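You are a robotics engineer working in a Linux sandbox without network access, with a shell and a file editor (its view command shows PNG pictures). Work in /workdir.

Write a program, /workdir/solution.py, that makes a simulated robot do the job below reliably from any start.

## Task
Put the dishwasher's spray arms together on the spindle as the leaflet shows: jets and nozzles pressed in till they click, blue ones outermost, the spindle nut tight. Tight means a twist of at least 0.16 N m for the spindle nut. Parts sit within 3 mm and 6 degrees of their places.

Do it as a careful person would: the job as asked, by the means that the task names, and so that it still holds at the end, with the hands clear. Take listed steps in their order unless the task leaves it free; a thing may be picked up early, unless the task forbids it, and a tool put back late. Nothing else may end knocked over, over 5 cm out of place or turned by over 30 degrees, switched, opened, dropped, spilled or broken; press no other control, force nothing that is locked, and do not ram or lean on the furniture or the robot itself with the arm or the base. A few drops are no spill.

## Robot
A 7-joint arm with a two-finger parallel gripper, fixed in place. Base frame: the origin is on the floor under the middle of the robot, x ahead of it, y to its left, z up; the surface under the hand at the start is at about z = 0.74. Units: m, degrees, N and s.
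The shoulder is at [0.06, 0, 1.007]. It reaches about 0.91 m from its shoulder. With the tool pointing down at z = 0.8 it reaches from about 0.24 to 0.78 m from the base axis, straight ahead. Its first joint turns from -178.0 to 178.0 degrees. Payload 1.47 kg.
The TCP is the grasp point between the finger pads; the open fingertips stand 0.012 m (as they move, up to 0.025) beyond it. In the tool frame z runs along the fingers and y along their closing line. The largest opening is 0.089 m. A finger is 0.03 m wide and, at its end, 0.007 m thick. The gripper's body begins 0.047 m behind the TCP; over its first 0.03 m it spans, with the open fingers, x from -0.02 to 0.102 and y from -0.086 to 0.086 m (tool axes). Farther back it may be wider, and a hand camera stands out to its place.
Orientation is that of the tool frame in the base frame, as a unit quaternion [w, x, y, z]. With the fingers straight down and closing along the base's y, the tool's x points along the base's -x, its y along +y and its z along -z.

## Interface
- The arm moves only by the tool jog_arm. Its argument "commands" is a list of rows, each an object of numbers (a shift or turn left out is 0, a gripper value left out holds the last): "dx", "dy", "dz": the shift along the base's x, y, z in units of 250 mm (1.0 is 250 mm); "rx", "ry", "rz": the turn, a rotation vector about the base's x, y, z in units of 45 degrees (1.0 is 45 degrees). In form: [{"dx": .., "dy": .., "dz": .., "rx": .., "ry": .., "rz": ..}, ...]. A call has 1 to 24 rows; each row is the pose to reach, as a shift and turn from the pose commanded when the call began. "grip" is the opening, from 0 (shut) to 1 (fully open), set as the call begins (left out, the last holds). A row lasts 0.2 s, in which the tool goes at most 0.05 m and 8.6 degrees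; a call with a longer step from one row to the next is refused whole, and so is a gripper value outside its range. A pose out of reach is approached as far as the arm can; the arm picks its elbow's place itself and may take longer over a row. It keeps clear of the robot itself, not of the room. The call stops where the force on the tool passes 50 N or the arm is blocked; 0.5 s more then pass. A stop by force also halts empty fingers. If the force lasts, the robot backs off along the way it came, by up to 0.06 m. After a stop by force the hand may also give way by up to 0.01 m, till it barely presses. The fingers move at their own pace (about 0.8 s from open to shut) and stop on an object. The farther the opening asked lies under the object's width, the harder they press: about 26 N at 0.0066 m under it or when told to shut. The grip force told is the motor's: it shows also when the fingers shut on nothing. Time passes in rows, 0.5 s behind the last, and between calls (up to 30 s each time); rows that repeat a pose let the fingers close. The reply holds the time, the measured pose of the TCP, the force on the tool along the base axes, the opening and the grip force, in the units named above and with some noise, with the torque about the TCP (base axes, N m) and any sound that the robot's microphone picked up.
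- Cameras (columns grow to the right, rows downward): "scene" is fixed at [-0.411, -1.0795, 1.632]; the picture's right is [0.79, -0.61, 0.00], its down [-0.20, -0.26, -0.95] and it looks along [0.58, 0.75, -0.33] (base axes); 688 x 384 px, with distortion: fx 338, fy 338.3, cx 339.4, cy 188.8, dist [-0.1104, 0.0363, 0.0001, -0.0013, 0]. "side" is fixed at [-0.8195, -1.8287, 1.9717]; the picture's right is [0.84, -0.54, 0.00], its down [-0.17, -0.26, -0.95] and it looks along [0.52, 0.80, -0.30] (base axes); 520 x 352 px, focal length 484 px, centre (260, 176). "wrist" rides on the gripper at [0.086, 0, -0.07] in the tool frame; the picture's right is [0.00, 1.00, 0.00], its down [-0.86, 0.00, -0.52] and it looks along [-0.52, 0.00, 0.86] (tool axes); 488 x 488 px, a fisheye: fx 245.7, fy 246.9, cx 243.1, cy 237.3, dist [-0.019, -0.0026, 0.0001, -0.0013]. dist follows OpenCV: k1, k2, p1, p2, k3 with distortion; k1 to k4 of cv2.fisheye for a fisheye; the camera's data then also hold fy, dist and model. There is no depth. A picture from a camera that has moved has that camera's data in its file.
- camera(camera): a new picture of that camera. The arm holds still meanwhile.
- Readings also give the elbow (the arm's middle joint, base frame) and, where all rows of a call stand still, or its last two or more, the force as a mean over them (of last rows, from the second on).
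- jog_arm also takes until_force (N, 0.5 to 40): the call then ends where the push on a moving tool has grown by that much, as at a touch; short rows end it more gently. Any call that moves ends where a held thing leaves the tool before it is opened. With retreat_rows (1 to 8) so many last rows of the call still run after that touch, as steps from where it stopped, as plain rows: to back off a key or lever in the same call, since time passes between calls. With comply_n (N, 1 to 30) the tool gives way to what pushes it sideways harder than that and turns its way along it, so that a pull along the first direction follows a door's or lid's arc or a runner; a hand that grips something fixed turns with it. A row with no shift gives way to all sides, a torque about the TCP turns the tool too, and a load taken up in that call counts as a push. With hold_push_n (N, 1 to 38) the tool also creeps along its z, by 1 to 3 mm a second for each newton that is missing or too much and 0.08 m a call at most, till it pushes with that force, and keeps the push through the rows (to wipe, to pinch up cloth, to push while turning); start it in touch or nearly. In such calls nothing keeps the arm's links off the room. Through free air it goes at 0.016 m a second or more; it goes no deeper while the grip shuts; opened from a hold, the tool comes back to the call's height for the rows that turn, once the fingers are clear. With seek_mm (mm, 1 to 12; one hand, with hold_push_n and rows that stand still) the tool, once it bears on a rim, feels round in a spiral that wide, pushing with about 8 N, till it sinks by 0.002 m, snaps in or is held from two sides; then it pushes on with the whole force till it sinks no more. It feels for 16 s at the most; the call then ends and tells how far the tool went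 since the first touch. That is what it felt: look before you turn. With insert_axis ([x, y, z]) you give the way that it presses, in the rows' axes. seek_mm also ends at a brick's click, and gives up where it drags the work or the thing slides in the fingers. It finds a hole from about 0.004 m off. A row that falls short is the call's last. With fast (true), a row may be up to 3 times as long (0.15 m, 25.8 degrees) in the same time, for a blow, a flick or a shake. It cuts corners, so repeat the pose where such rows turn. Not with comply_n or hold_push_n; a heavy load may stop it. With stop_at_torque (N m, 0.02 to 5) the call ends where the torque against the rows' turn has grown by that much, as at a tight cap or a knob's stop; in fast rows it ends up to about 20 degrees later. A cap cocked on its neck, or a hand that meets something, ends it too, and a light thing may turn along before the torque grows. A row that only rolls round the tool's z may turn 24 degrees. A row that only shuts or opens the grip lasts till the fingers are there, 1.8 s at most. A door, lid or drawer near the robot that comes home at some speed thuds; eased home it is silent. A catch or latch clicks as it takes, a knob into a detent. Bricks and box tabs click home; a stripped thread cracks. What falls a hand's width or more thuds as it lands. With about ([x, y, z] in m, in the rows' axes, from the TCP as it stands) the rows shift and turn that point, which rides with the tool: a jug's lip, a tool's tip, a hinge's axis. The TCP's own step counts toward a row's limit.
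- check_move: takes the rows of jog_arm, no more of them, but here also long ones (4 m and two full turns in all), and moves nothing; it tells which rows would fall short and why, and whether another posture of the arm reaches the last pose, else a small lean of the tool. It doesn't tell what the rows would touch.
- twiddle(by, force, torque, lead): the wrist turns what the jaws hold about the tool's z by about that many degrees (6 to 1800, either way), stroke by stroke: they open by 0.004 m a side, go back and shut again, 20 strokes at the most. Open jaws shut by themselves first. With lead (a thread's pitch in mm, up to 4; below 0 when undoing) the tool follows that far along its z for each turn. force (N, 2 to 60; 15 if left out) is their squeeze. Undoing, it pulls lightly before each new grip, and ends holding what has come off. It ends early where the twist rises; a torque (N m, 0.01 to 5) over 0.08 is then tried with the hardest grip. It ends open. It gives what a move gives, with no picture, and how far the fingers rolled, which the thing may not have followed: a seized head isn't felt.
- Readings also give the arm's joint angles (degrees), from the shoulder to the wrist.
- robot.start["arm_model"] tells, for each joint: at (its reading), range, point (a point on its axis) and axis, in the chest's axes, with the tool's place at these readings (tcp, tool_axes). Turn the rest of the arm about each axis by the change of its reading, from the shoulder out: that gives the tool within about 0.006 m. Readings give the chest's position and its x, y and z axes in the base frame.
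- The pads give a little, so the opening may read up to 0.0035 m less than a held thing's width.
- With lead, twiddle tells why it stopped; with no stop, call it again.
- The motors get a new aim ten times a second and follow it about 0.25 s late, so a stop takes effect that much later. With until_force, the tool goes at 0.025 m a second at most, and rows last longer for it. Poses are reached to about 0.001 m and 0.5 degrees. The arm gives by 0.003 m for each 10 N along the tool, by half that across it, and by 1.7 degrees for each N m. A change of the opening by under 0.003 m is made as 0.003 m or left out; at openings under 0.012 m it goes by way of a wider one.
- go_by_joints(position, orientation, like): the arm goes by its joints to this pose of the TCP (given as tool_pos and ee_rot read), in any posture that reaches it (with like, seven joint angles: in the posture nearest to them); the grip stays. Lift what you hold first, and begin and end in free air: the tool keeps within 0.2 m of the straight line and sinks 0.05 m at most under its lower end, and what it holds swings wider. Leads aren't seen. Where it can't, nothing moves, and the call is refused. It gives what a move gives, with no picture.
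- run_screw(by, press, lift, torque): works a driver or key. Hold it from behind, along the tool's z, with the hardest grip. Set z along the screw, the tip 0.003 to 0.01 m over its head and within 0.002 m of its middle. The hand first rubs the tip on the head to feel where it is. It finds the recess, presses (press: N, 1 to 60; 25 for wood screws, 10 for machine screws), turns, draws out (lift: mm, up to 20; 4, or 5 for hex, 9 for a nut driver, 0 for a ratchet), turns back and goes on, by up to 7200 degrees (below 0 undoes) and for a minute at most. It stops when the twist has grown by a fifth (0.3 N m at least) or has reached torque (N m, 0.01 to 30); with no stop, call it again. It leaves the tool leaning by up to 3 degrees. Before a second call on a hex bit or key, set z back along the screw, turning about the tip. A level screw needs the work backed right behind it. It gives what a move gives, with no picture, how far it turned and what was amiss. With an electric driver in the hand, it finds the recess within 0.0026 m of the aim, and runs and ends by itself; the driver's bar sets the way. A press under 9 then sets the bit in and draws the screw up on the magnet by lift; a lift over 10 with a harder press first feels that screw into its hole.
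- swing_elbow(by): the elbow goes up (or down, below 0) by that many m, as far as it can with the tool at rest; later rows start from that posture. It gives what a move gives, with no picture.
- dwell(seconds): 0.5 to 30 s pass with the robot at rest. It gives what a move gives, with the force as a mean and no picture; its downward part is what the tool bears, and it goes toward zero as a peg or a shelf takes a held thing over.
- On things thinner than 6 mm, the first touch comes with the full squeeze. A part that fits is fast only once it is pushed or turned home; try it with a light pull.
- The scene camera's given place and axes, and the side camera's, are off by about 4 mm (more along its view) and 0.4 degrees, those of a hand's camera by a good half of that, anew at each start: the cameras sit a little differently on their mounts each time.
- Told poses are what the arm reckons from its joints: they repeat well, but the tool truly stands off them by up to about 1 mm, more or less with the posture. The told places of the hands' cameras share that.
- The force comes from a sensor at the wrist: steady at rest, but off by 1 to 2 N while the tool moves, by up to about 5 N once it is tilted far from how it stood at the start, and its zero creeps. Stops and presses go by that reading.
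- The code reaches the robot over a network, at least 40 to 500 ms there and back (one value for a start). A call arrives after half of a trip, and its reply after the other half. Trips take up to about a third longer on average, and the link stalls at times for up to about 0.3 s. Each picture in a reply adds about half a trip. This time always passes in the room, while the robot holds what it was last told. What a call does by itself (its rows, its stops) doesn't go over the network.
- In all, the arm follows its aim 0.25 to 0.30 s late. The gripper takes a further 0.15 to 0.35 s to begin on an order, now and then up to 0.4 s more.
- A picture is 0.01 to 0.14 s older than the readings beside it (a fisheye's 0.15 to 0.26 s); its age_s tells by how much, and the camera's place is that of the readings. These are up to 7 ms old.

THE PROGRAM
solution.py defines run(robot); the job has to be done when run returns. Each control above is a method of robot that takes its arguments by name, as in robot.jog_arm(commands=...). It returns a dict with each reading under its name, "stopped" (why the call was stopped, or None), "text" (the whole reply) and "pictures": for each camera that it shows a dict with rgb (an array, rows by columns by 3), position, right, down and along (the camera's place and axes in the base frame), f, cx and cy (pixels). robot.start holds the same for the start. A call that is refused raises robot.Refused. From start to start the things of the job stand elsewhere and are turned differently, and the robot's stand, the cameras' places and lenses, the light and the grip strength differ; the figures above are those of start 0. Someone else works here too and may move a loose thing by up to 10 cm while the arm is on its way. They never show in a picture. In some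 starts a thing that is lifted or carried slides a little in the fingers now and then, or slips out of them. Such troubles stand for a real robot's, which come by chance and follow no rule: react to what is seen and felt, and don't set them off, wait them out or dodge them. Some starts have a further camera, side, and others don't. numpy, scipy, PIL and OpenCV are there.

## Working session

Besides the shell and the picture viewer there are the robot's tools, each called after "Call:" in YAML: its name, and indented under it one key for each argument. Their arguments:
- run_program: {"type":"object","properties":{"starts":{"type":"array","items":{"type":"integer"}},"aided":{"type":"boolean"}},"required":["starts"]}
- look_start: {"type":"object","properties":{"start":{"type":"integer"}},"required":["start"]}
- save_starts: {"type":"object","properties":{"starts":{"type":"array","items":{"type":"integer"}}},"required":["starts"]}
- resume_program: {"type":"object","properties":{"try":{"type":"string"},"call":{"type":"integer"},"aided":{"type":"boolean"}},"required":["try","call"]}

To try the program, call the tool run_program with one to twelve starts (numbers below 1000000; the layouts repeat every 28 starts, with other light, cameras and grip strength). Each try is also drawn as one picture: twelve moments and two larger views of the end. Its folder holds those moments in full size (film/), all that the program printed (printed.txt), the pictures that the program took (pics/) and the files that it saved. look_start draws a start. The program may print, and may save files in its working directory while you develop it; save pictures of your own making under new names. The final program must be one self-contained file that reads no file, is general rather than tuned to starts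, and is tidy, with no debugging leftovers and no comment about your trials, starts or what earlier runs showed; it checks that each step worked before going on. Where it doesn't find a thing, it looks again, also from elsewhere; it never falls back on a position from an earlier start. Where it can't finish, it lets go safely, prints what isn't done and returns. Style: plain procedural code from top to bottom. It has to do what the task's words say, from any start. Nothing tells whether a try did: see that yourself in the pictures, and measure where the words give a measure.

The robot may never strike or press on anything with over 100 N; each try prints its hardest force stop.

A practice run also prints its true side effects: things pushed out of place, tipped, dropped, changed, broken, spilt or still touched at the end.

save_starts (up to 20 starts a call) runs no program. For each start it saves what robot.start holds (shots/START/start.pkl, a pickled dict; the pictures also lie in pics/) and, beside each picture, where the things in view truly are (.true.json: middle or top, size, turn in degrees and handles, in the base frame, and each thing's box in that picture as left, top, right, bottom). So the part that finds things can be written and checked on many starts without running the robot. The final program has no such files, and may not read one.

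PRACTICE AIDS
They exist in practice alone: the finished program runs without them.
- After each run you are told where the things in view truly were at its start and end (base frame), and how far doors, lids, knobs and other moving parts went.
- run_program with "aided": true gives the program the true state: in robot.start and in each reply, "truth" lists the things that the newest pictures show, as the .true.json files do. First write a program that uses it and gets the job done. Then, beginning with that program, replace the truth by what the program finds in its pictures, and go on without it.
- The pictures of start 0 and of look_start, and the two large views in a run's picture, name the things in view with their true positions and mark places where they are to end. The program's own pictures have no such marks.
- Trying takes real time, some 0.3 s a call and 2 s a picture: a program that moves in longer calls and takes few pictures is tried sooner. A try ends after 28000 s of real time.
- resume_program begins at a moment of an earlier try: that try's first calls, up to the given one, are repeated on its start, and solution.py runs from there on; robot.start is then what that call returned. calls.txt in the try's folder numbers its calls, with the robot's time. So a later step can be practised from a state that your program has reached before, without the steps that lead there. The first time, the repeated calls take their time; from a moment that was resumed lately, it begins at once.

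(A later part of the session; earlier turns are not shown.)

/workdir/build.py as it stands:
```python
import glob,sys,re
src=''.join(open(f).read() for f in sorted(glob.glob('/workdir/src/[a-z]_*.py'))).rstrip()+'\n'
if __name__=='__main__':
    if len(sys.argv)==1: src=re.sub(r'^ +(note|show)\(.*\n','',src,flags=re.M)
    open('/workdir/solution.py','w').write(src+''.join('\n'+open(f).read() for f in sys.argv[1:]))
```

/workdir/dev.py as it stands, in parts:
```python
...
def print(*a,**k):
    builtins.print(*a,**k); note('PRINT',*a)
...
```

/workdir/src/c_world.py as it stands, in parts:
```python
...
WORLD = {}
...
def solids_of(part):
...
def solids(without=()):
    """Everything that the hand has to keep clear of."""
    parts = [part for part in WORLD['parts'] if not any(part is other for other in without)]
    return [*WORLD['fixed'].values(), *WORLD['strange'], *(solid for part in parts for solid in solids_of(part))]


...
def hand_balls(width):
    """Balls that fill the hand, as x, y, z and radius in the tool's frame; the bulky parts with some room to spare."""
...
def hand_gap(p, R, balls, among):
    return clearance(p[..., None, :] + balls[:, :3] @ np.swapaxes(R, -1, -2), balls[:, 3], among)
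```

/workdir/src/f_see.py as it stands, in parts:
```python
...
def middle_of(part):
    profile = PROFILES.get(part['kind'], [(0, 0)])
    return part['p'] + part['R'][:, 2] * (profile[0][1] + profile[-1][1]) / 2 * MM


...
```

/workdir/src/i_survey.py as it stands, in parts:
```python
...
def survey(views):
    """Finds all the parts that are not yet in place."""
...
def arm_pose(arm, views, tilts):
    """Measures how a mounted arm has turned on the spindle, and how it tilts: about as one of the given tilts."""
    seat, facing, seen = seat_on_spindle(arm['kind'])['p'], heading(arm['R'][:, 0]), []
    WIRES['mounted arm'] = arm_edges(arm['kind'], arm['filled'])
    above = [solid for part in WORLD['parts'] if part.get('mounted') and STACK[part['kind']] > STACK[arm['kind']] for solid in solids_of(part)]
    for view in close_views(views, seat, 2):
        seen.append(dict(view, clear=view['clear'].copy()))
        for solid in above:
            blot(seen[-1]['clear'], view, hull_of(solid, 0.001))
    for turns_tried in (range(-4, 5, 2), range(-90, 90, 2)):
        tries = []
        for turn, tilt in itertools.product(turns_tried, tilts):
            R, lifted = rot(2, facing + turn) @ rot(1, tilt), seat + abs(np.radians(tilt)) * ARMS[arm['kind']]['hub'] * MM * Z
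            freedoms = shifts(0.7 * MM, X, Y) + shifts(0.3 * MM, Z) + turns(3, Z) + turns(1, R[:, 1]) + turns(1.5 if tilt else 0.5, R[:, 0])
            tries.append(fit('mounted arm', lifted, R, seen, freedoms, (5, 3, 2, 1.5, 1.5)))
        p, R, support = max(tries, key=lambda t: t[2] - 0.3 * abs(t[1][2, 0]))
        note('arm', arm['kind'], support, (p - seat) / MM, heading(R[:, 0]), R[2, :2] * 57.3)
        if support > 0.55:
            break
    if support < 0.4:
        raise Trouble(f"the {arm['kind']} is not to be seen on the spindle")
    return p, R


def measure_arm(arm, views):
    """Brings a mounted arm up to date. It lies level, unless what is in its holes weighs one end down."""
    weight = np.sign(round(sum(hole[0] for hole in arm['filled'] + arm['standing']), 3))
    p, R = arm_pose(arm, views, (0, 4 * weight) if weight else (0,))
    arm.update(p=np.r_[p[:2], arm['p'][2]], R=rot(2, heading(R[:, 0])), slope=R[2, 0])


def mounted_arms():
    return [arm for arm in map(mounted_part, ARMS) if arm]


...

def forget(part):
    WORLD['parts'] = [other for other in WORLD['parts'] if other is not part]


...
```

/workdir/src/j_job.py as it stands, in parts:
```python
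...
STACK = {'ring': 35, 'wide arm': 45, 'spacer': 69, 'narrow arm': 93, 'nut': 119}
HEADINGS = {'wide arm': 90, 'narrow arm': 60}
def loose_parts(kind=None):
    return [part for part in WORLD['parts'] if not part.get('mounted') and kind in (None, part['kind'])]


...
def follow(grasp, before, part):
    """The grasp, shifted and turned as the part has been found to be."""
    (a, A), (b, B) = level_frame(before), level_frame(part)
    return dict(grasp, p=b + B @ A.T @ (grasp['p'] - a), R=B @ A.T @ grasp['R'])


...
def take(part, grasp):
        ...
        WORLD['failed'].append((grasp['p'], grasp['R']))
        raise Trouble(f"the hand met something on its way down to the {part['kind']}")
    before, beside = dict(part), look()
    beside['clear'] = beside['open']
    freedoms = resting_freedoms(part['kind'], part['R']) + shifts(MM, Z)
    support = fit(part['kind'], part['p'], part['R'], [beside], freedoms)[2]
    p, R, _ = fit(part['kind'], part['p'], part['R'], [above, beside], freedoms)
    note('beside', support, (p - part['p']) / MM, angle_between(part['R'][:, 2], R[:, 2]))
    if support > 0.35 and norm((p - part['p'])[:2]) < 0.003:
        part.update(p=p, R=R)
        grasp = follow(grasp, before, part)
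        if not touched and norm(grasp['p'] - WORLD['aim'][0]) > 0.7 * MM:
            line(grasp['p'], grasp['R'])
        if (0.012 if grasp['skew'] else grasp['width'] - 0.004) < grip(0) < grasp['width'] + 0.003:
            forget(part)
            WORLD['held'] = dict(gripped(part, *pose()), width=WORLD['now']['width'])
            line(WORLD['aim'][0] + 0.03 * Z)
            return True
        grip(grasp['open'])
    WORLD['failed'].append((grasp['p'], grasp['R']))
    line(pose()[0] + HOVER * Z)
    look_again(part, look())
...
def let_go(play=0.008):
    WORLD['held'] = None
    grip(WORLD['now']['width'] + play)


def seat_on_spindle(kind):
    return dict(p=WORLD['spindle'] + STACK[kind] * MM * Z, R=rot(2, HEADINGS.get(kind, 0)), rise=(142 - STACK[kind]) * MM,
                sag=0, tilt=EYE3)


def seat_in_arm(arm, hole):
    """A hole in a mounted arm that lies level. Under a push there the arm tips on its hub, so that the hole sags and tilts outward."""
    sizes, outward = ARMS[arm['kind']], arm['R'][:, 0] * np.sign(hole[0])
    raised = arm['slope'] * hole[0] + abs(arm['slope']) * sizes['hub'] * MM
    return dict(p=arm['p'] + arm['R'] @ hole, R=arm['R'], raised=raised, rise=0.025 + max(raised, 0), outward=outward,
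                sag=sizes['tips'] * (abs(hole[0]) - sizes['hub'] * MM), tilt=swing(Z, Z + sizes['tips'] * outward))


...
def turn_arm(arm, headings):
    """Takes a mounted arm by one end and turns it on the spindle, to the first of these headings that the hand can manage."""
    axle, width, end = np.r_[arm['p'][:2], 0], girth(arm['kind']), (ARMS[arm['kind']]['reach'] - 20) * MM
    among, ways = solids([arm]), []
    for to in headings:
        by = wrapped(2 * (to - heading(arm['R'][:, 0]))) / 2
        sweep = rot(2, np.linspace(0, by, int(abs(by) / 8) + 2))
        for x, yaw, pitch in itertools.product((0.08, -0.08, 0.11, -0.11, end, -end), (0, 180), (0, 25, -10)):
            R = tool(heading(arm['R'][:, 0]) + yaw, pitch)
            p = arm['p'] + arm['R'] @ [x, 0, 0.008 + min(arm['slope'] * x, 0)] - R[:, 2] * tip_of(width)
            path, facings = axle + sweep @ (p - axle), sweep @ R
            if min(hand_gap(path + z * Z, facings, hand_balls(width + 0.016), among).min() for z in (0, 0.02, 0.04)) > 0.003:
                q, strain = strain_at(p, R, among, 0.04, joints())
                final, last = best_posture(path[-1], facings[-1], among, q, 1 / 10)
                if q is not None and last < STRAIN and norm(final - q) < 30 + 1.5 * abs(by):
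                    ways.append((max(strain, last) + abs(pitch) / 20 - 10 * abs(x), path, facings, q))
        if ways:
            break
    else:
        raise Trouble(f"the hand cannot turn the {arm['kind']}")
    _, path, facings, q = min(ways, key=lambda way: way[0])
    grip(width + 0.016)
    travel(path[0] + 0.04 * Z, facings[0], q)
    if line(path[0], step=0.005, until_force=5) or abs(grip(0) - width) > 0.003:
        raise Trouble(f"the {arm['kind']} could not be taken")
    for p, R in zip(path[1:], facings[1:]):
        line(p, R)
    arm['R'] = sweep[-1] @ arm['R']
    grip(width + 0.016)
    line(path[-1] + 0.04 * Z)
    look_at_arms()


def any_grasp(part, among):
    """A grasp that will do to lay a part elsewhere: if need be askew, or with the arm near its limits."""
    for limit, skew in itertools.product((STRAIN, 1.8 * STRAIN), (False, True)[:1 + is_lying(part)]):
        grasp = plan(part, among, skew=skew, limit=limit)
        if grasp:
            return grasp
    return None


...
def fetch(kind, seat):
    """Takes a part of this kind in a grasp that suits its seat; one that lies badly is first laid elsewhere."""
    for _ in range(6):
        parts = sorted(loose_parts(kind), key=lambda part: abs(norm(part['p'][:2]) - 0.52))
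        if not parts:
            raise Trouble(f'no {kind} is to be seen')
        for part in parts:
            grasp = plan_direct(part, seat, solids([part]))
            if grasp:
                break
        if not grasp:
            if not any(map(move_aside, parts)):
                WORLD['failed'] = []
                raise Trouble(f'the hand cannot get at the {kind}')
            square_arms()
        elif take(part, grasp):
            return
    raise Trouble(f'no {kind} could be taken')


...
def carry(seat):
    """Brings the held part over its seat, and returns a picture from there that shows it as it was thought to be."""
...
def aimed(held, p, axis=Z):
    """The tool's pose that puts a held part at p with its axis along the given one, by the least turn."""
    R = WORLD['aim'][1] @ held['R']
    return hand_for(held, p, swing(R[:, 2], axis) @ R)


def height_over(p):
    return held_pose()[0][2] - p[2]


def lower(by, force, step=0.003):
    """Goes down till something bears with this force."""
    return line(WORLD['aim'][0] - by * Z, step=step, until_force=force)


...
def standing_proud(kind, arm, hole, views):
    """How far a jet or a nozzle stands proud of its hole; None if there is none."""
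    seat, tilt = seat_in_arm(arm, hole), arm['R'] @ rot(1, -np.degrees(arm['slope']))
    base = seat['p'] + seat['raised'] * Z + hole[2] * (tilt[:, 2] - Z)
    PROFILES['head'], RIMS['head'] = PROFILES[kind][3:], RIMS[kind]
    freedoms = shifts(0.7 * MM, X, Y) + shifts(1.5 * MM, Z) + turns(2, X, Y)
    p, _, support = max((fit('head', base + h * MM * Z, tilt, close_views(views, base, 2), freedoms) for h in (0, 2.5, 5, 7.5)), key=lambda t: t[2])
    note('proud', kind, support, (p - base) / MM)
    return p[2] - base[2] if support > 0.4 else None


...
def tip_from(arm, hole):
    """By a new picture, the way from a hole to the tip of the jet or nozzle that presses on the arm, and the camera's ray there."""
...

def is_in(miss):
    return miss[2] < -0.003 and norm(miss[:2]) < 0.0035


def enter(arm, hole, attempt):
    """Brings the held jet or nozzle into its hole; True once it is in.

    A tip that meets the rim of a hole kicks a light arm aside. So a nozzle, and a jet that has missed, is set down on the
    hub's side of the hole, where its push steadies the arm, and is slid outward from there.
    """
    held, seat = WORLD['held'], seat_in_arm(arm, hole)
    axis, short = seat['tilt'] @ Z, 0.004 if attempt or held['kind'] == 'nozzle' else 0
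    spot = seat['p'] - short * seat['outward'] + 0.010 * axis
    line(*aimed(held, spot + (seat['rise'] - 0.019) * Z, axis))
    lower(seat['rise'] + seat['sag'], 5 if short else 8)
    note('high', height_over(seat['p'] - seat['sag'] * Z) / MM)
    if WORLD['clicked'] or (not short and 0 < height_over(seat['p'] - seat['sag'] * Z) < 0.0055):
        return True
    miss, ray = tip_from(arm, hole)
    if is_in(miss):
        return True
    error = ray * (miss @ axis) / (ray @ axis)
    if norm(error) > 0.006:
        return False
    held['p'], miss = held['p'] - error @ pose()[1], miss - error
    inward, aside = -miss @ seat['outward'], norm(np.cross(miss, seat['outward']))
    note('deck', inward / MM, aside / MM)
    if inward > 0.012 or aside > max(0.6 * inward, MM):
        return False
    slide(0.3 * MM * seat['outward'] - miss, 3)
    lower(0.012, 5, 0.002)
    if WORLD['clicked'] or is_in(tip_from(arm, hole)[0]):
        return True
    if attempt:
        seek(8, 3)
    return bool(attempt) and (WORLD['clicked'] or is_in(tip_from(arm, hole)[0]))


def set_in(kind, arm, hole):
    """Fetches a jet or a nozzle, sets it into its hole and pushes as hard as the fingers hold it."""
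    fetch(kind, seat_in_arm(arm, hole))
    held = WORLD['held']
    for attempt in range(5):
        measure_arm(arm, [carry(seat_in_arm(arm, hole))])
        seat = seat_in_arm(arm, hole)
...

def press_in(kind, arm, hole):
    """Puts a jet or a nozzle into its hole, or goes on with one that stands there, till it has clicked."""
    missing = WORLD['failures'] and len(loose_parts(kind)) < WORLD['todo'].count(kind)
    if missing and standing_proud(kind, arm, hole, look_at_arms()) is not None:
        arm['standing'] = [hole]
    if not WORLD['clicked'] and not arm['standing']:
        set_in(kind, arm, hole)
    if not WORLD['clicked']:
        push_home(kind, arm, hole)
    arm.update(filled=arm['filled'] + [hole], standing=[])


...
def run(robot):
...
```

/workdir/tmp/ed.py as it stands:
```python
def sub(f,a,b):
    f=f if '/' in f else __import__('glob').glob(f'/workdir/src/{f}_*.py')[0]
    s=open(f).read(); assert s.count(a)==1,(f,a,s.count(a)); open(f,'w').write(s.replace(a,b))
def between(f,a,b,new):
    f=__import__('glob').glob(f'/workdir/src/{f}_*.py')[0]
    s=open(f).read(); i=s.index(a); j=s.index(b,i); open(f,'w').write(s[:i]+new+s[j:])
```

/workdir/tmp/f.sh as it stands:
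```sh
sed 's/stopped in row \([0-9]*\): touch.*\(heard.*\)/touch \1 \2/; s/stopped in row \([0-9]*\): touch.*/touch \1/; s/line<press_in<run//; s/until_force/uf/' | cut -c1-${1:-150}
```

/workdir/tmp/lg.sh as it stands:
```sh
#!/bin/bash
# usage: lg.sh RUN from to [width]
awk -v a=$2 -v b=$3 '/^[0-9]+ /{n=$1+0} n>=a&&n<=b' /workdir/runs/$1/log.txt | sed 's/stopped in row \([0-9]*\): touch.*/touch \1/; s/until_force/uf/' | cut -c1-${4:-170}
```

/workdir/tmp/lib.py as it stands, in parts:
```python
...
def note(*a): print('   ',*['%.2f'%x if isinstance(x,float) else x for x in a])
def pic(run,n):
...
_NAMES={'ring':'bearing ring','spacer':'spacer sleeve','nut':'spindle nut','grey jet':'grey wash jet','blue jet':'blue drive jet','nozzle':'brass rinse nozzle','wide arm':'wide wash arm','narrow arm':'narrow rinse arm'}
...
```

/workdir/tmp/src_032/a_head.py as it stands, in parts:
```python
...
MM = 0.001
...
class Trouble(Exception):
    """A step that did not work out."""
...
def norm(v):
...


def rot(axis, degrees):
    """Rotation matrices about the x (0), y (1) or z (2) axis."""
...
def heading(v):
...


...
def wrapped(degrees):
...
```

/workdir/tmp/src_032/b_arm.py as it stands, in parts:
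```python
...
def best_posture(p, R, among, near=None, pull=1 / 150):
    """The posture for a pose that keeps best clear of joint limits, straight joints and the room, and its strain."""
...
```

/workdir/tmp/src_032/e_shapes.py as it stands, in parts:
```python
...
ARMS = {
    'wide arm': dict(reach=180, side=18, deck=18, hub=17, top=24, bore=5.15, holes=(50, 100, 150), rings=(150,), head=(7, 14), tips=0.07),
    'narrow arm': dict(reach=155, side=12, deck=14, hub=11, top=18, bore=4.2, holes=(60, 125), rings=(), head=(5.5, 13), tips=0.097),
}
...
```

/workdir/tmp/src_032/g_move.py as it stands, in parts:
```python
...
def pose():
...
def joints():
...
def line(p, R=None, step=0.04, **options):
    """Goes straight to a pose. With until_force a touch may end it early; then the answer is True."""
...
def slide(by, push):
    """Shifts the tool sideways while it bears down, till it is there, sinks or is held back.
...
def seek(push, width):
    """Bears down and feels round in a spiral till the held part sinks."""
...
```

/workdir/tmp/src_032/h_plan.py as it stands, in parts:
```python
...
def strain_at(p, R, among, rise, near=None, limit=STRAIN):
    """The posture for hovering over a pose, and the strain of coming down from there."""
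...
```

```bash
cd /workdir && cat > tmp/t64.py <<'E'
import glob,re,numpy as np
rows=[]
for f in sorted(glob.glob('/workdir/runs/03[012]_*/log.txt')):
    z0=h0=z=None;cur=[];n=0
    for l in open(f):
        if 'STEP' in l: kind=l.split("'")[1]
        m=re.match(r'\d+ \d+s .*?\[ *([-\d.]+) +([-\d.]+) +([-\d.]+) *\] e',l)
        if m: z=float(m[3]); last=l
        if l.startswith('    high'): h0=float(l.split()[1]); z0=z; n=0
        if l.startswith('    tip'):
            t=[float(x) for x in re.findall(r'\[([^\]]*)\]',l)[0].split()]; n+=1
            if n>1: cur.append([kind+('S' if 'seek' in last else ''),z0-z,t[2],np.hypot(*t[:2]),'again']); rows.append(cur[-1])
        if 'lower<set_in' in l and cur:
            cur[-1][4]='snap' if 'snap' in l else 'nosnap'; cur=[]
for k in('snap','nosnap','again'):
    print(k,' '.join('%s%s(%.1f %.1f %.1f)'%(r[0][0],'S'*(r[0][-1]=='S'),*r[1:4]) for r in rows if r[4]==k))
E
python3 tmp/t64.py; for r in 024 025 026 027 028 029; do echo $r $(grep -h "lower<set_in" runs/${r}_*/log.txt | grep -c snap) $(grep -h "lower<set_in" runs/${r}_*/log.txt | grep -vc snap); done;  tmp/lg.sh 032_start27 474 518 170 | grep "true-est"
```

```text
snap n(5.0 -4.7 0.4) n(5.9 -5.2 0.6) n(5.5 -4.6 0.5) n(6.1 -6.1 1.1) n(5.5 -5.1 0.5) n(5.5 -5.0 0.5) n(6.1 -4.8 1.2) n(6.3 -5.5 0.8) n(5.4 -4.9 0.3) n(6.1 -5.2 0.5) n(6.7 -5.7 1.7) n(5.8 -3.3 1.0) n(5.5 -4.8 0.6) n(5.3 -4.8 0.6) n(5.6 -4.7 1.5) n(5.9 -5.5 0.9) n(5.7 -5.1 0.3) n(5.3 -4.5 0.3) n(6.2 -3.4 2.7) nS(8.3 -7.4 0.6) n(5.1 -4.8 0.3) n(5.8 -5.1 0.1) n(6.0 -4.6 0.7) n(6.2 -4.8 1.3) n(5.7 -4.9 0.2) n(6.0 -5.2 0.6) n(5.8 -4.7 1.0) n(6.2 -5.1 0.2) n(5.6 -5.3 0.4) n(5.5 -5.1 0.2) n(6.4 -5.3 1.1) n(5.9 -4.8 0.9) n(4.9 -4.4 0.5) n(5.6 -5.3 0.3) n(6.5 -5.4 0.9) b(9.0 -8.6 1.0) n(5.6 -4.9 0.3) n(5.8 -4.8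 0.4) n(5.8 -7.8 3.0) n(5.2 -3.8 1.2)
nosnap nS(4.7 -4.4 1.7)
again n(5.6 -2.8 1.2) n(5.1 -1.6 2.7) n(5.5 -4.1 3.9) n(6.1 -6.5 3.3) nS(9.9 -10.6 4.8) n(1.8 0.0 1.7) n(6.3 -6.9 4.4)
024 0 0
025 0 0
026 0 0
027 0 0
028 31 8
029 0 0
    true-est (tool) [-1.2 -0.4  0.5] tilt true 0 est 0.2
    true-est (tool) [-1.6  0.1 -0.5] tilt true 5 est 5.6
    true-est (tool) [ 1.3 -0.9 -2.9] tilt true 4 est 5.4
    true-est (tool) [ 0.9 -0.3 -1.8] tilt true 3 est 0.8
    true-est (tool) [ 0.9  0.2 -2.5] tilt true 5 est 5.6
    true-est (tool) [ 1.3 -0.3 -3. ] tilt true 5 est 5.5
    true-est (tool) [ 2.2  0.1 -3.1] tilt true 5 est 5.3
    true-est (tool) [ 1.8 -0.6 -3.1] tilt true 3 est 0.6
    true-est (tool) [ 1.5  0.4 -3.2] tilt true 5 est 5.4
    true-est (tool) [ 0.9 -0.1 -3. ] tilt true 5 est 5.7
    true-est (tool) [ 2.3 -0.4 -3.4] tilt true 5 est 5.4grep: runs/027_*/log.txt: No such file or directory
grep: runs/027_*/log.txt: No such file or directory
```

```bash
cd /workdir && for f in runs/028_*/log.txt; do awk -v f=$f '/lower<set_in/ && !/snap/{print f; print "  "prev2; print "  "prev; print "  "$0; k=1} k&&/lower<push_home|STEP|PRINT/{print "    "$0; if(/snap|STEP|PRINT/)k=0} !/PIC|held|true-est|  arm /{prev2=prev; prev=$0}' $f; done | tmp/f.sh 150 | head -70
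```

```text
runs/028_start13/log.txt
  310 547s line<lower<enter {'uf': 5} [664.8 -45.3 864.8] e[ 0.4 -0.7  8. ] F[-1.9, -1.6, 4.3] w14.4 touch 7
      tip [-0.07  0.56 -4.88] axis [ 0.65 -0.09 57.3 ]
  312 548s line<lower<set_in {'uf': 4} [664.8 -45.4 864.6] e[ 0.  -0.1 29.8] F[-1.8, -1.2, 4.3] w14.4 touch 4
    324 569s line<lower<push_home {'uf': 22} [687.  -51.2 879.7] e[ 4.9 -0.8 28.4] F[-1.2, 0.1, 3.8] w0.0 touch 20 heard: snap']
runs/028_start13/log.txt
  347 603s line<lower<enter {'uf': 5} [ 606.3 -141.6  864.9] e[0.3 0.1 7.6] F[-0.8, 1.4, 3.9] w14.9 touch 7
      tip [ 0.34  0.09 -5.27] axis [ 0.04  1.18 57.29]
  349 605s line<lower<set_in {'uf': 4} [ 606.3 -141.6  864.9] e[ 0.  0. 30.] F[-1.3, 1.5, 3.6] w14.9 touch 4
    360 624s line<lower<push_home {'uf': 22} [ 616.1 -163.   879.7] e[ 3.  -4.3 28.4] F[-0.9, -0.1, 4.6] w0.0 touch 19 heard: snap']
runs/028_start13/log.txt
  385 658s line<lower<enter {'uf': 5} [710.2  22.7 855.1] e[ 0.2 -0.7  8.3] F[-2.5, 0.4, 3.2] w14.9 touch 7
      tip [ 0.07  0.12 -5.03] axis [-0.16  0.74 57.29]
  387 660s line<lower<set_in {'uf': 4} [710.7  22.5 854.8] e[ 0.5 -0.2 29.7] F[-2.6, 0.6, 2.9] w14.9 touch 4
    396 674s line<lower<push_home {'uf': 22} [713.6  19.  861.2] e[ 4.7 -0.3 20.8] F[-1.9, 2.5, 4.8] w0.0 touch 24 heard: snap']
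runs/028_start13/log.txt
  436 735s line<lower<enter {'uf': 5} [ 577.7 -230.3  854.6] e[ 0.7 -0.2  6.5] F[0.3, 3.1, 5.1] w14.4 touch 8
      tip [-0.05  0.32 -5.35] axis [-0.77  1.08 57.28]
  438 737s line<lower<set_in {'uf': 4} [ 578.4 -230.4  854.4] e[ 0.7 -0.1 29.8] F[0.2, 2.7, 5.5] w14.4 touch 4
    448 752s line<lower<push_home {'uf': 22} [ 581.2 -231.2  860.5] e[ 0.6 -1.9 20.5] F[-1.6, -0.6, 8.7] w0.0 touch 22 heard: snap']
runs/028_start16/log.txt
      tip [ 0.35 -0.13 -2.11] axis [ 1.24  0.2  57.29]
      tip [ 0.13 -0.01 -6.16] axis [ 1.03  1.34 57.27]
  457 810s line<lower<set_in {'uf': 4} [665.7 -46.9 859. ] e[ 0.4 -0.2 29.8] F[-2.5, -2.3, 7.9] w14.8 touch 4
    469 830s line<lower<push_home {'uf': 22} [690.4 -53.8 879.9] e[ 3.6 -0.5 28.4] F[-0.9, 0.2, 3.3] w0.0 touch 20 heard: snap']
runs/028_start16/log.txt
  492 864s line<lower<enter {'uf': 5} [ 602.4 -140.5  865. ] e[ 0.7 -0.2  8.3] F[-2.2, -1.6, 3.1] w14.8 touch 5
      tip [ 0.69  0.49 -4.56] axis [-0.87  0.37 57.29]
  494 866s line<lower<set_in {'uf': 4} [ 601.9 -140.2  864.8] e[-0.5  0.3 29.8] F[-1.8, -1.4, 3.5] w14.8 touch 3
    504 882s line<lower<push_home {'uf': 22} [ 612.5 -162.   879.7] e[ 2.2 -4.4 28.6] F[-1.1, 0.1, 5.1] w0.0 touch 19 heard: snap']
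runs/028_start16/log.txt
  564 997s seek<enter<set_in {'hold_push_n': 8, 'seek_mm': 3, 'insert_axis': [0, 0, -1]} [721.3   9.9 860.3] e F[-3.7, -1.2, 8.6] w14.8  ['the tool we
      tip [ -0.88  -1.05 -13.99] axis [ 4.95  3.86 56.95]
  566 999s line<lower<set_in {'uf': 4} [721.6   9.9 861.5] e[ 0.3  0.  31.2] F[-2.3, -1.1, 4.5] w14.8 touch 4
    576 1014s line<lower<push_home {'uf': 22} [723.7  10.3 861.8] e[ 3.2 -2.8 20.7] F[-2.6, -0.2, 7.0] w0.0 touch 24 heard: snap']
runs/028_start16/log.txt
  642 1133s seek<enter<set_in {'hold_push_n': 8, 'seek_mm': 3, 'insert_axis': [0, 0, -1]} [ 578.5 -234.3  851. ] e F[-1.8, -3.5, 13.2] w14.8  ['the to
      tip [-1.24 -0.17 -7.14] axis [-6.53 -1.94 56.89]
  644 1134s line<lower<set_in {'uf': 4} [ 578.5 -234.6  852.2] e[ 0.  -0.3 31.2] F[0.0, -2.8, 10.3] w14.8 touch 4
    655 1150s line<lower<push_home {'uf': 22} [ 583.  -233.7  859.7] e[ 0.7 -2.3 19.7] F[-1.0, -4.3, 11.5] w0.0 touch 23 heard: snap']
```

```bash
cd /workdir && cat > tmp/e70.py <<'E'
exec(open('tmp/ed.py').read())
between('j',"def is_in(miss):","def press_in(",'''def enter(arm, hole, attempt):
    """Brings the held jet or nozzle into its hole; True once it has sunk in.

    A tip that meets the rim of a hole kicks a light arm aside. So a nozzle, and a jet that has missed, is set down on the
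    hub's side of the hole, where its push steadies the arm, and is slid outward from there.
    """
    held, seat = WORLD['held'], seat_in_arm(arm, hole)
    axis, short = seat['tilt'] @ Z, 0.004 if attempt or held['kind'] == 'nozzle' else 0
    spot, low = seat['p'] - short * seat['outward'] + 0.010 * axis, seat['p'] - seat['sag'] * Z
    line(*aimed(held, spot + (seat['rise'] - 0.019) * Z, axis))
    lower(seat['rise'] + seat['sag'], 5 if short else 8)
    note('high', height_over(low) / MM)
    if WORLD['clicked'] or (not short and 0 < height_over(low) < 0.0055):
        return True
    miss, ray = tip_from(arm, hole)
    if miss[2] + height_over(low) < 0.004 and norm(miss[:2]) < 0.005:
        return True
    error = ray * (miss @ axis) / (ray @ axis)
    if norm(error) > 0.006:
        return False
    held['p'], miss = held['p'] - error @ pose()[1], miss - error
    inward, aside = -miss @ seat['outward'], norm(np.cross(miss, seat['outward']))
    note('deck', inward / MM, aside / MM)
    if inward > 0.012 or aside > max(0.6 * inward, MM):
        return False
    deck, least = pose()[0][2], 0.004
    slide(0.3 * MM * seat['outward'] - miss, 3)
    borne = lower(0.012, 5, 0.002)
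    if attempt and deck - pose()[0][2] < least:
        seek(8, 3)
        least = 0.0065
    note('drop', (deck - pose()[0][2]) / MM)
    return WORLD['clicked'] or (borne and deck - pose()[0][2] > least)


def set_in(kind, arm, hole):
    """Fetches a jet or a nozzle, sets it into its hole and pushes as hard as the fingers hold it.

    Without a click it may as well stand on the arm's deck, so it is set in twice more before the fingers let go.
    """
    fetch(kind, seat_in_arm(arm, hole))
    held, pushes = WORLD['held'], 0
    for attempt in range(6):
        measure_arm(arm, [carry(seat_in_arm(arm, hole))])
        seat = seat_in_arm(arm, hole)
        if enter(arm, hole, attempt):
            pushes += 1
            if not WORLD['clicked']:
                lower(0.03, 19, 0.002)
            if WORLD['clicked'] or pushes == 3:
                break
        line(pose()[0] + (seat['rise'] - height_over(seat['p'])) * Z, step=0.006)
    else:
        raise Trouble(f'the {kind} does not find its hole')
    WORLD['held'], arm['standing'] = None, [hole]
    askew = wrapped(2 * (heading(arm['R'][:, 0]) - HEADINGS[arm['kind']])) / 2
    if abs(askew) < 3:
        arm.update(p=seat_on_spindle(arm['kind'])['p'], R=rot(2, -askew) @ arm['R'])
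    line(*aimed(held, seat_in_arm(arm, hole)['p']), step=0.005)
    let_go()
    line(WORLD['aim'][0] + 0.03 * Z)


''')
sub('j',"return p[2] - base[2] if support > 0.4 else None","return p[2] - base[2] if support > 0.52 else None")
sub('j','''    if support > 0.35 and norm((p - part['p'])[:2]) < 0.003:
        part.update(p=p, R=R)
        grasp = follow(grasp, before, part)
        if not touched and norm(grasp['p'] - WORLD['aim'][0]) > 0.7 * MM:
            line(grasp['p'], grasp['R'])
        if (0.012''','''    shows = support > 0.35 and norm((p - part['p'])[:2]) < 0.003
    if shows:
        part.update(p=p, R=R)
        grasp = follow(grasp, before, part)
        if not touched and norm(grasp['p'] - WORLD['aim'][0]) > 0.7 * MM:
            line(grasp['p'], grasp['R'])
    if shows or any(norm(grasp['p'] - tried) < 0.03 for tried, _ in WORLD['failed']):
        if (0.012''')
sub('j','''        if not parts:
            raise''','''        if not parts:
            if WORLD['failures'] > 1 and mounted_arms():
                uncover(mounted_arms()[0])
            raise''')
sub('j','''def any_grasp(''','''def uncover(arm):
    """Turns a mounted arm off the strip of table that it hides."""
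    turn_arm(arm, heading(arm['R'][:, 0]) + np.array([45, -45]))


def any_grasp(''')
E
python3 tmp/e70.py && grep -n "def between" -A8 tmp/ed.py | head -20; grep -n "def solids" -A14 src/c_world.py; grep -n "def hand_gap" -A12 src/*.py; sed -n '/^def enter/,/^def press_in/p' src/j_job.py | tail -12
```

```text
4:def between(f,a,b,new):
5-    f=__import__('glob').glob(f'/workdir/src/{f}_*.py')[0]
6-    s=open(f).read(); i=s.index(a); j=s.index(b,i); open(f,'w').write(s[:i]+new+s[j:])
33:def solids_of(part):
34-    kind, p, R = part['kind'], part['p'], part['R']
35-    if kind in ARMS:
36-        arm = ARMS[kind]
37-        body = block(p + R[:, 2] * arm['deck'] * MM / 2, np.array([arm['reach'], arm['side'] + 0.5, arm['deck'] / 2]) * MM, R)
38-        heads = [drum(p + R @ hole, R, 0.009, 0, 0.014) for hole in part.get('filled', ())]
39-        return [body, drum(p, R, arm['hub'] * MM, 0, arm['top'] * MM)] + heads
40-    profile = PROFILES[kind]
41-    return [drum(p, R, max(r0, r1) * MM, h0 * MM, h1 * MM) for (r0, h0), (r1, h1) in zip(profile, profile[1:]) if h1 > h0]
42-
43-
44:def solids(without=()):
45-    """Everything that the hand has to keep clear of."""
46-    parts = [part for part in WORLD['parts'] if not any(part is other for other in without)]
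47-    return [*WORLD['fixed'].values(), *WORLD['strange'], *(solid for part in parts for solid in solids_of(part))]
48-
49-
50-def clearance(points, radii, among):
51-    """The least gap between sets of balls and the given solids, as far as it is under some centimetres."""
52-    least = np.full(points.shape[:-2], 0.05)
53-    low, high = points.reshape(-1, 3).min(0), points.reshape(-1, 3).max(0)
54-    for centre, R, half, radius in among:
55-        if np.any(np.maximum(low - centre, centre - high) - np.abs(R) @ half > radius + np.max(radii) + 0.05):
56-            continue
57-        d = np.abs((points - centre) @ R) - half
58-        flat = np.hypot(np.maximum(d[..., 0], 0), np.maximum(d[..., 1], 0)) + np.minimum(np.maximum(d[..., 0], d[..., 1]), 0) - radius
src/c_world.py:88:def hand_gap(p, R, balls, among):
src/c_world.py-89-    return clearance(p[..., None, :] + balls[:, :3] @ np.swapaxes(R, -1, -2), balls[:, 3], among)
src/c_world.py-90-
    else:
        raise Trouble(f'the {kind} does not find its hole')
    WORLD['held'], arm['standing'] = None, [hole]
    askew = wrapped(2 * (heading(arm['R'][:, 0]) - HEADINGS[arm['kind']])) / 2
    if abs(askew) < 3:
        arm.update(p=seat_on_spindle(arm['kind'])['p'], R=rot(2, -askew) @ arm['R'])
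    line(*aimed(held, seat_in_arm(arm, hole)['p']), step=0.005)
    let_go()
    line(WORLD['aim'][0] + 0.03 * Z)


def press_in(kind, arm, hole):
```

```bash
cd /workdir && cat > tmp/e71.py <<'E'
exec(open('tmp/ed.py').read())
sub('j','''    """Takes a mounted arm by one end and turns it on the spindle, to the first of these headings that the hand can manage."""''',
'''    """Takes a mounted arm by one end and turns it, and with it what lies on it, to the first of these headings that the hand can manage."""''')
sub('j','''    among, ways = solids([arm]), []
''','''    among, fixed, ways = solids([arm]), solids([arm, *stacked_on(arm)]), []
''')
sub('j','''            if min(hand_gap(path + z * Z, facings, hand_balls(width + 0.016), among).min() for z in (0, 0.02, 0.04)) > 0.003:
                q, strain = strain_at(p, R, among, 0.04, joints())
                final, last = best_posture(path[-1], facings[-1], among, q, 1 / 10)
''','''            if min(hand_gap(p + lifts, R, hand, among).min(), hand_gap(path + lifts[:, None], facings, hand, fixed).min()) > 0.003:
                q, strain = strain_at(p, R, among, 0.04, joints())
                final, last = best_posture(path[-1], facings[-1], fixed, q, 1 / 10)
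''')
sub('j','''    for to in headings:
''','''    hand, lifts = hand_balls(width + 0.016), np.linspace(0, 0.04, 3)[:, None] * Z
    for to in headings:
''')
sub('j','''    arm['R'] = sweep[-1] @ arm['R']
''','''    for part in [arm, *stacked_on(arm)]:
        part['R'] = sweep[-1] @ part['R']
''')
sub('i','''    above = [solid for part in WORLD['parts'] if part.get('mounted') and STACK[part['kind']] > STACK[arm['kind']] for solid in solids_of(part)]
''','''    above = [solid for part in stacked_on(arm) for solid in solids_of(part)]
''')
sub('i','''def forget(part):''','''def stacked_on(arm):
    return [part for part in WORLD['parts'] if part.get('mounted') and STACK[part['kind']] > STACK[arm['kind']]]


def forget(part):''')
E
python3 tmp/e71.py && cat tmp/lib.py tmp/t62.py; cat src/h_plan.py
```

```text
import sys,pickle,glob,time; sys.path.insert(0,'/workdir')
import build
exec(build.src)
np.set_printoptions(precision=2,suppress=True,linewidth=200)
def note(*a): print('   ',*['%.2f'%x if isinstance(x,float) else x for x in a])
def pic(run,n):
    run=sorted(glob.glob(f'/workdir/runs/{run}*'),key=len)[0]
    d=pickle.load(open(f'{run}/p{n}.pkl','rb')); WORLD.clear(); WORLD.update(d['world']); WORLD['truth']=d.get('truth'); WORLD.setdefault('strange',[])
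    return make_view(d['pictures']['wrist'],pose()[0],WORLD['now']['width'])
_NAMES={'ring':'bearing ring','spacer':'spacer sleeve','nut':'spindle nut','grey jet':'grey wash jet','blue jet':'blue drive jet','nozzle':'brass rinse nozzle','wide arm':'wide wash arm','narrow arm':'narrow rinse arm'}
def check_held():
    h=WORLD['held']; p,R=held_pose(); c=middle_of(dict(h,p=p,R=R))+(R[:,2]*ARMS[h['kind']]['top']/2*MM if h['kind'] in ARMS else 0)
    T=[t for t in WORLD['truth'] or [] if t['name']==_NAMES[h['kind']]]
    if not T: return 'no truth'
    t=min(T,key=lambda t:norm(c-t['centre'])); return f"true-est (tool) {np.round((t['centre']-c)@pose()[1]/MM,1)} tilt true {t['tilt']} est {angle_between(R[:,2],Z):.1f}"
exec(open('/workdir/tmp/lib.py').read())
def note(*a): pass
for run,firsts in (('032_start14',(8,16,25)),('032_start25',(8,16,26))):
    ns=[l.split()[0] for l in open(f'runs/{run}/log.txt') if 'PIC look<scan' in l]
    views=[pic(run,n) for n in ns[:8]]
    t=time.time(); survey(views); print(run,time.time()-t,len(loose_parts())); fixed=dict(WORLD['fixed']); st=WORLD['strange']; area=WORLD['area']
    for a,b in ((8,16),(16,26)):
        views=[pic(run,n) for n in ns[a:b]]
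        WORLD['fixed']=fixed; WORLD['strange']=st; WORLD['area']=area
        survey(views)
        for part in loose_parts(WORLD['todo'][0]):
            print(ns[a],part['kind'],(middle_of(part)/MM).round(),round(part['merit'],2),part['R'][:,2])
            g=any_grasp(part,solids([part])); print('   ',g and (g['total'],g['skew'],g['R'][:,2],g['open'],g['width']))
            WORLD['test']=part; pickle.dump(dict(WORLD),open(f'tmp/w_{run}.pkl','wb'))
# ---------------------------------------------------------------- choosing grasps

HOVER = 0.06
STRAIN = 9.0


def is_upright(part):
    return part['R'][2, 2] > 0.7


def is_lying(part):
    return abs(part['R'][2, 2]) < 0.7


def hull_of_part(part):
    return np.vstack([hull_of(solid) for solid in solids_of(part)])


def floor_under(part):
    """The height of the top that a part rests on."""
    lowest = part['p'][2] if is_upright(part) else hull_of_part(part)[:, 2].min()
    return lowest if lowest > TABLE + 0.005 else TABLE


def holds(part, skew):
    """Where the pads can meet a part: that point, the width there and the tool's heading."""
    kind, p, R = part['kind'], part['p'], part['R']
    if kind in ARMS:
        return [(p + R @ [x * MM, 0, ARMS[kind]['deck'] * 0.7 * MM], girth(kind), heading(R[:, 0]) + turn)
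                for x in (0, 12, -12, 26, -26) for turn in (0, 180)]
    bottom, top = PROFILES[kind][0][1] * MM, PROFILES[kind][-1][1] * MM
    if not is_lying(part):
        return [(p + R[:, 2] * top * (0.7 if is_upright(part) else 0.35), girth(kind), yaw) for yaw in range(0, 360, 15)]
    yaw, middle = heading(R[:, 2]), middle_of(part)
    if skew:
        spans = [(turn, (hull_of_part(part) - middle) @ rot(2, turn)[:, 1]) for turn in range(0, 360, 15)]
        return [(middle + rot(2, turn)[:, 1] * (span.max() + span.min()) / 2, round(np.ptp(span), 3), turn) for turn, span in spans]
    return ([(p + R[:, 2] * (0.0066 if kind in PLUGS else top / 2), girth(kind), yaw + turn) for turn in (0, 180)]
            + [(middle, top - bottom, yaw + turn) for turn in (90, 270)])


def fingertips(width):
    return corners((-0.0155, -width / 2 - 0.007, tip_of(width)), (0.0155, width / 2 + 0.007, tip_of(width)))


def grasps(part, among, skew):
    """Grasps that keep the fingers off everything else, each with its cost; the arm's reach is not yet weighed."""
    found, floor = [], floor_under(part)
    rolls = (0, 6, -6, 12, -12) if (part['kind'] in ARMS or is_lying(part)) and not skew else (0,)
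    for spot, width, yaw in holds(part, skew):
        for pitch, roll, inset in itertools.product((-10, -5, 0, 12, 25, 38, 50) + (60,) * skew, rolls, (5, 10, 15, 25)):
            R = tool(yaw, pitch, roll)
            p = spot - R @ [(inset - 15) * MM, 0, tip_of(width)]
            lowest = (p + fingertips(width + 0.004) @ R.T)[:, 2].min()
            depth = (lowest - floor - 0.001) / -R[2, 2]
            if depth > 0.0025:
                cost = (roll / 6) ** 2 + max(0.0055 - depth, 0) / 0.001 + (pitch / 60) ** 2 + abs(inset - 15) / 20
                if part['kind'] in ARMS:
                    cost += (norm((spot - part['p'])[:2]) / 0.02) ** 2
                found.append(dict(p=p + R[:, 2] * min(depth, 0.022), R=R, width=width, cost=cost, skew=skew))
    others, kept = [s for s in among if s is not WORLD['fixed']['table']], []
    for width in {g['width'] for g in found}:
        group = [g for g in found if g['width'] == width]
        p, R = np.array([g['p'] for g in group]), np.array([g['R'] for g in group])
        body = np.array([ball for ball in hand_balls(width) if ball[2] < -0.045])
        off_table = hand_gap(p, R, body, [WORLD['fixed']['table']]) > 0.004
        for play in (0.014, 0.007):
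            gap = np.min([hand_gap(p + z * Z, R, hand_balls(width + play), others) for z in (0, 0.01, 0.025, 0.04, HOVER)], 0)
            kept += [dict(g, open=width + play, cost=g['cost'] + (play < 0.01) + (max(0.006 - room, 0) / 0.003) ** 2)
                     for g, room, fine in zip(group, gap, off_table) if fine and room > (0.003 if play > 0.01 else 0.0008)]
    return sorted(kept, key=lambda g: g['cost'])


def strain_at(p, R, among, rise, near=None, limit=STRAIN):
    """The posture for hovering over a pose, and the strain of coming down from there."""
    q, high = best_posture(p + rise * Z, R, among, near)
    if high > limit:
        return None, np.inf
    low, strain = best_posture(p, R, among, q, 1 / 10)
    return (q, max(high, strain)) if strain <= limit and norm(low - q) < 60 else (None, np.inf)


def swing(a, b):
    """The least turn that takes direction a to b."""
    return turned(unit(np.cross(a, b)) * angle_between(a, b))


def gripped(part, p, R):
    """A part's pose in the frame of a tool that shuts on it at p, R: the pads centre it and turn it square."""
    held = dict(part, p=(part['p'] - p) @ R, R=R.T @ part['R'], down=-Z @ R)
    middle, side, axis = middle_of(held), held['R'][:, 1], held['R'][:, 2]
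    if part['kind'] in ARMS:
        turn = swing(side, Y * np.sign(side[1]))
    else:
        turn = swing(axis, axis * [1, 0, 1] if abs(axis[1]) < 0.8 else Y * np.sign(axis[1]))
    return dict(held, p=middle * [1, 0, 1] + turn @ (held['p'] - middle), R=turn @ held['R'])


def hand_for(held, p, R):
    """The tool's pose that brings a held part to p, R."""
    turn = R @ held['R'].T
    return p - turn @ held['p'], turn


def can_seat(held):
    """Whether a grasp leaves the part's seating face free and lets the camera look down on it."""
    axis, tips = held['R'][:, 2], fingertips(girth(held['kind']))
    if held['kind'] == 'nut':
        return axis[2] < -0.998 and abs(held['p'][0]) < 0.002
    level = abs(axis[1]) < 0.25 and axis[0] > -0.1 and axis[2] < 0.1
    return level and ((tips * [1, 0, 1] - held['p']) @ axis).min() > 0.0004


def deliveries(held, seat, among, least=0.0015, limit=STRAIN):
    """The turns about a seat's axis in which the hand can bring a held part down on it, each with its cost and posture."""
    balls, found = hand_balls(girth(held['kind']) + 0.008), []
    balls[:, 3] -= 0.003 * (balls[:, 3] < 0.004)
    below = [solid for solid in among if solid[0][2] + solid[2][2] < seat['p'][2] - 0.016]
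    outward = heading(seat['R'].T @ seat['p']) - heading(held['R'].T @ (X + Z))
    for spin in (0, 180) if held['kind'] in ARMS else outward + np.arange(-90, 91, 15):
        R = seat['R'] @ rot(2, spin)
        p, turn = hand_for(held, seat['p'], R)
        gap = hand_gap(p + np.linspace(0, seat['rise'], 8)[:, None] * Z, turn, balls, among).min()
        pressed = hand_gap(*hand_for(held, seat['p'] - seat['sag'] * Z, seat['tilt'] @ R), balls, below)
        if min(gap, pressed) > least:
            q, strain = strain_at(p, turn, among, seat['rise'], limit=limit)
            if q is not None:
                found.append((strain + (max(0.012 - pressed, 0) / 0.006) ** 2 + (max(0.004 - gap, 0) / 0.003) ** 2, R, q))
    return found


def plan(part, among, weigh=lambda held: 0, skew=False, limit=STRAIN):
    """The cheapest grasp, with the cost of what follows it given by weigh; None if there is none."""
    best, tried, body = None, 0, part_balls(part)
    if hand_gap(np.arange(0.03, 0.15, 0.01)[:, None] * Z, EYE3, body, among).min() < -0.003:
        return None
    for grasp in grasps(part, among, skew):
        if tried > 60 or (best and grasp['cost'] > best['total'] - 2):
            break
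        if any(norm(grasp['p'] - p) < 0.008 and norm(turn_of(grasp['R'] @ R.T)) < 20 for p, R in WORLD['failed']):
            continue
        after = weigh(gripped(part, grasp['p'], grasp['R']))
        if np.isfinite(after) and not (best and grasp['cost'] + after > best['total']):
            q, strain = strain_at(grasp['p'], grasp['R'], among, HOVER, joints(), limit)
            tried += bool(best)
            if q is not None and not (best and grasp['cost'] + after + strain >= best['total']):
                best = dict(grasp, q=q, total=grasp['cost'] + after + strain)
    return best


def plan_direct(part, seat, among):
    """A grasp in which the part can go straight to its seat."""
    strains = {}

    def weigh(held):
        if not can_seat(held):
            return np.inf
        key = tuple(np.round(np.r_[held['p'] * 300, held['R'][:, 2] * 20]))
        if key not in strains:
            strains[key] = min((way[0] for way in deliveries(held, seat, among)), default=np.inf)
        return strains[key]

    return plan(part, among, weigh)
```

```bash
cd /workdir && nproc && cat > tmp/t65.py <<'E'
exec(open('/workdir/tmp/lib.py').read())
def note(*a): pass
import multiprocessing as mp
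def job(run):
    try:
        ns=[l.split()[0] for l in open(f'{run}/log.txt') if 'PIC look<scan' in l][:8]
        name=run.split('/')[-1]; views=[];T={}
        for n in ns:
            views.append(pic(name,n))
            for t in WORLD['truth'] or []:
                if t['name'] in _NAMES.values(): T[(t['name'],tuple(np.round(t['centre'],2)))]=t
        WORLD['strange']=[]; WORLD['fixed'].pop('leaflet',None)
        survey(views)
        errs=[]
        for p in loose_parts():
            ts=[t for t in T.values() if t['name']==_NAMES[p['kind']]]
            errs.append(min([norm((middle_of(p)-t['centre'])[:2]) for t in ts],default=9)*1e3)
        return f"{name} n={len(errs)} maxerr {max(errs):.1f} minmerit {min(p['merit'] for p in loose_parts() if p['kind'] not in ARMS):.2f} strange {len(WORLD['strange'])} "+' '.join('%.0f'%((abs(s[0][1]-WORLD['spindle'][1])-s[2][1])*1e3) for s in WORLD['strange'])
    except Exception as e: return f'{run} {e!r}'
runs=sorted(sum([glob.glob(f'/workdir/runs/{r}_start*') for r in sys.argv[1:]],[]))
runs=[r for r in runs if __import__('os').path.exists(r+'/log.txt')]
with mp.Pool(3) as P:
    for s in P.imap(job,runs): print(s,flush=True)
E
OMP_NUM_THREADS=1 timeout 550 python3 tmp/t65.py 032 028 025 024
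```

```text
2
/workdir/runs/024_start0 KeyError('todo')
/workdir/runs/024_start10 KeyError('todo')
/workdir/runs/024_start11 KeyError('todo')
/workdir/runs/024_start12 KeyError('todo')
/workdir/runs/024_start14 KeyError('todo')
/workdir/runs/024_start16 KeyError('todo')
/workdir/runs/024_start2 KeyError('todo')
/workdir/runs/024_start4 KeyError('todo')
/workdir/runs/024_start5 KeyError('todo')
/workdir/runs/024_start6 KeyError('todo')
/workdir/runs/024_start7 KeyError('todo')
/workdir/runs/024_start9 KeyError('todo')
/workdir/runs/025_start13 KeyError('todo')
/workdir/runs/025_start15 KeyError('todo')
/workdir/runs/025_start17 KeyError('todo')
/workdir/runs/025_start18 KeyError('todo')
/workdir/runs/025_start19 KeyError('todo')
/workdir/runs/025_start20 KeyError('todo')
/workdir/runs/025_start21 KeyError('todo')
/workdir/runs/025_start22 KeyError('todo')
/workdir/runs/025_start23 KeyError('todo')
/workdir/runs/025_start24 KeyError('todo')
/workdir/runs/025_start25 KeyError('todo')
/workdir/runs/025_start26 KeyError('todo')
028_start13 n=15 maxerr 1.0 minmerit 1.30 strange 14 537 459 467 549 485 499 485 571 597 582 573 489 591 503
028_start16 n=15 maxerr 2.7 minmerit 1.13 strange 15 537 459 469 549 487 497 565 467 587 593 573 577 491 595 497
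028_start18 n=15 maxerr 3.9 minmerit 1.25 strange 15 459 535 595 547 467 485 497 483 559 581 558 571 489 589 501
028_start23 n=15 maxerr 2.7 minmerit 1.53 strange 14 537 459 547 469 485 499 561 487 597 580 571 489 589 501
032_start12 n=15 maxerr 2.0 minmerit 1.52 strange 14 535 457 597 469 549 487 497 483 561 581 569 487 587 497
032_start14 n=15 maxerr 1.7 minmerit 1.45 strange 13 459 537 547 469 487 499 563 485 583 573 489 591 503
032_start15 n=15 maxerr 2.5 minmerit 1.17 strange 9 539 459 551 471 487 501 471 491 497
032_start17 n=15 maxerr 1.2 minmerit 1.35 strange 14 537 459 547 469 485 501 561 517 489 583 571 491 587 503
032_start19 n=15 maxerr 1.3 minmerit 1.41 strange 15 537 459 595 469 549 485 499 573 485 557 583 571 489 589 501
032_start20 n=15 maxerr 2.2 minmerit 1.27 strange 13 537 459 469 547 485 497 483 563 585 573 489 591 499
032_start21 n=15 maxerr 2.7 minmerit 1.21 strange 9 537 459 469 549 485 501 465 489 497
032_start22 n=15 maxerr 4.2 minmerit 1.24 strange 17 533 457 593 545 467 483 495 465 575 519 573 583 603 565 487 583 497
032_start23 n=15 maxerr 3.0 minmerit 1.49 strange 13 537 459 547 469 487 497 487 571 583 569 489 589 501
032_start24 n=15 maxerr 1.0 minmerit 1.46 strange 9 539 459 469 549 485 501 467 487 495
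032_start25 n=15 maxerr 2.3 minmerit 1.48 strange 14 537 459 596 469 547 487 499 565 487 587 579 491 593 501
032_start27 n=15 maxerr 1.2 minmerit 1.21 strange 13 537 459 469 547 485 497 483 561 583 569 489 587 503
```

```bash
cd /workdir && cat > tmp/t66.py <<'E'
exec(open('/workdir/tmp/lib.py').read())
class Stop(Exception): pass
def grip(w): 
    f=sys._getframe(1); print('ways',len(f.f_locals['ways']),f.f_locals['path'][[0,-1]]*1e3,min(w[0] for w in f.f_locals['ways'])); raise Stop
for run,n in (('032_start21',886),('032_start27',813)):
    v=pic(run,n); 
    for arm in mounted_arms()[::-1]: measure_arm(arm,[v])
    WORLD['fixed'].pop('swept',None)
    for f in (square_arms,lambda:uncover(mounted_arms()[0])):
        try: f()
        except Stop: pass
        except Trouble as e: print(e)
E
python3 tmp/t66.py
```

```text
    arm narrow arm 0.81 [-1.24  0.44  0.21] 143.95 [0.2 0. ]
    arm wide arm 0.65 [-0.85  0.34  0.16] 174.49 [-0.11  0.16]
ways 1 [[ 491.5  -138.63  816.97]
 [ 650.76    6.    816.97]] -1.4710576203409291
ways 4 [[ 491.5  -138.63  816.97]
 [ 527.28 -255.75  816.97]] -1.4710576203409291
    arm narrow arm 0.83 [-0.56 -0.46 -0.02] 138.30 [-0.06 -0.09]
    arm wide arm 0.70 [-0.11 -0.52  0.07] 167.96 [-0.14 -0.05]
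ways 4 [[494.3   28.1  816.87]
 [650.78 154.73 816.87]] -1.4568637015866912
ways 2 [[494.3   28.1  816.87]
 [516.54 -92.32 816.87]] -1.4568637015866912
```

```bash
cd /workdir && rm -rf tmp/src_033 && cp -r src tmp/src_033 && python3 build.py dev.py && python3 -c "import ast;ast.parse(open('solution.py').read())" && python3 -m pyflakes solution.py 2>/dev/null | head; df -h /workdir | tail -1; du -sh runs
```

```text
/dev/vda        252G  9.9G   72G  13% /
8.4G	runs
```

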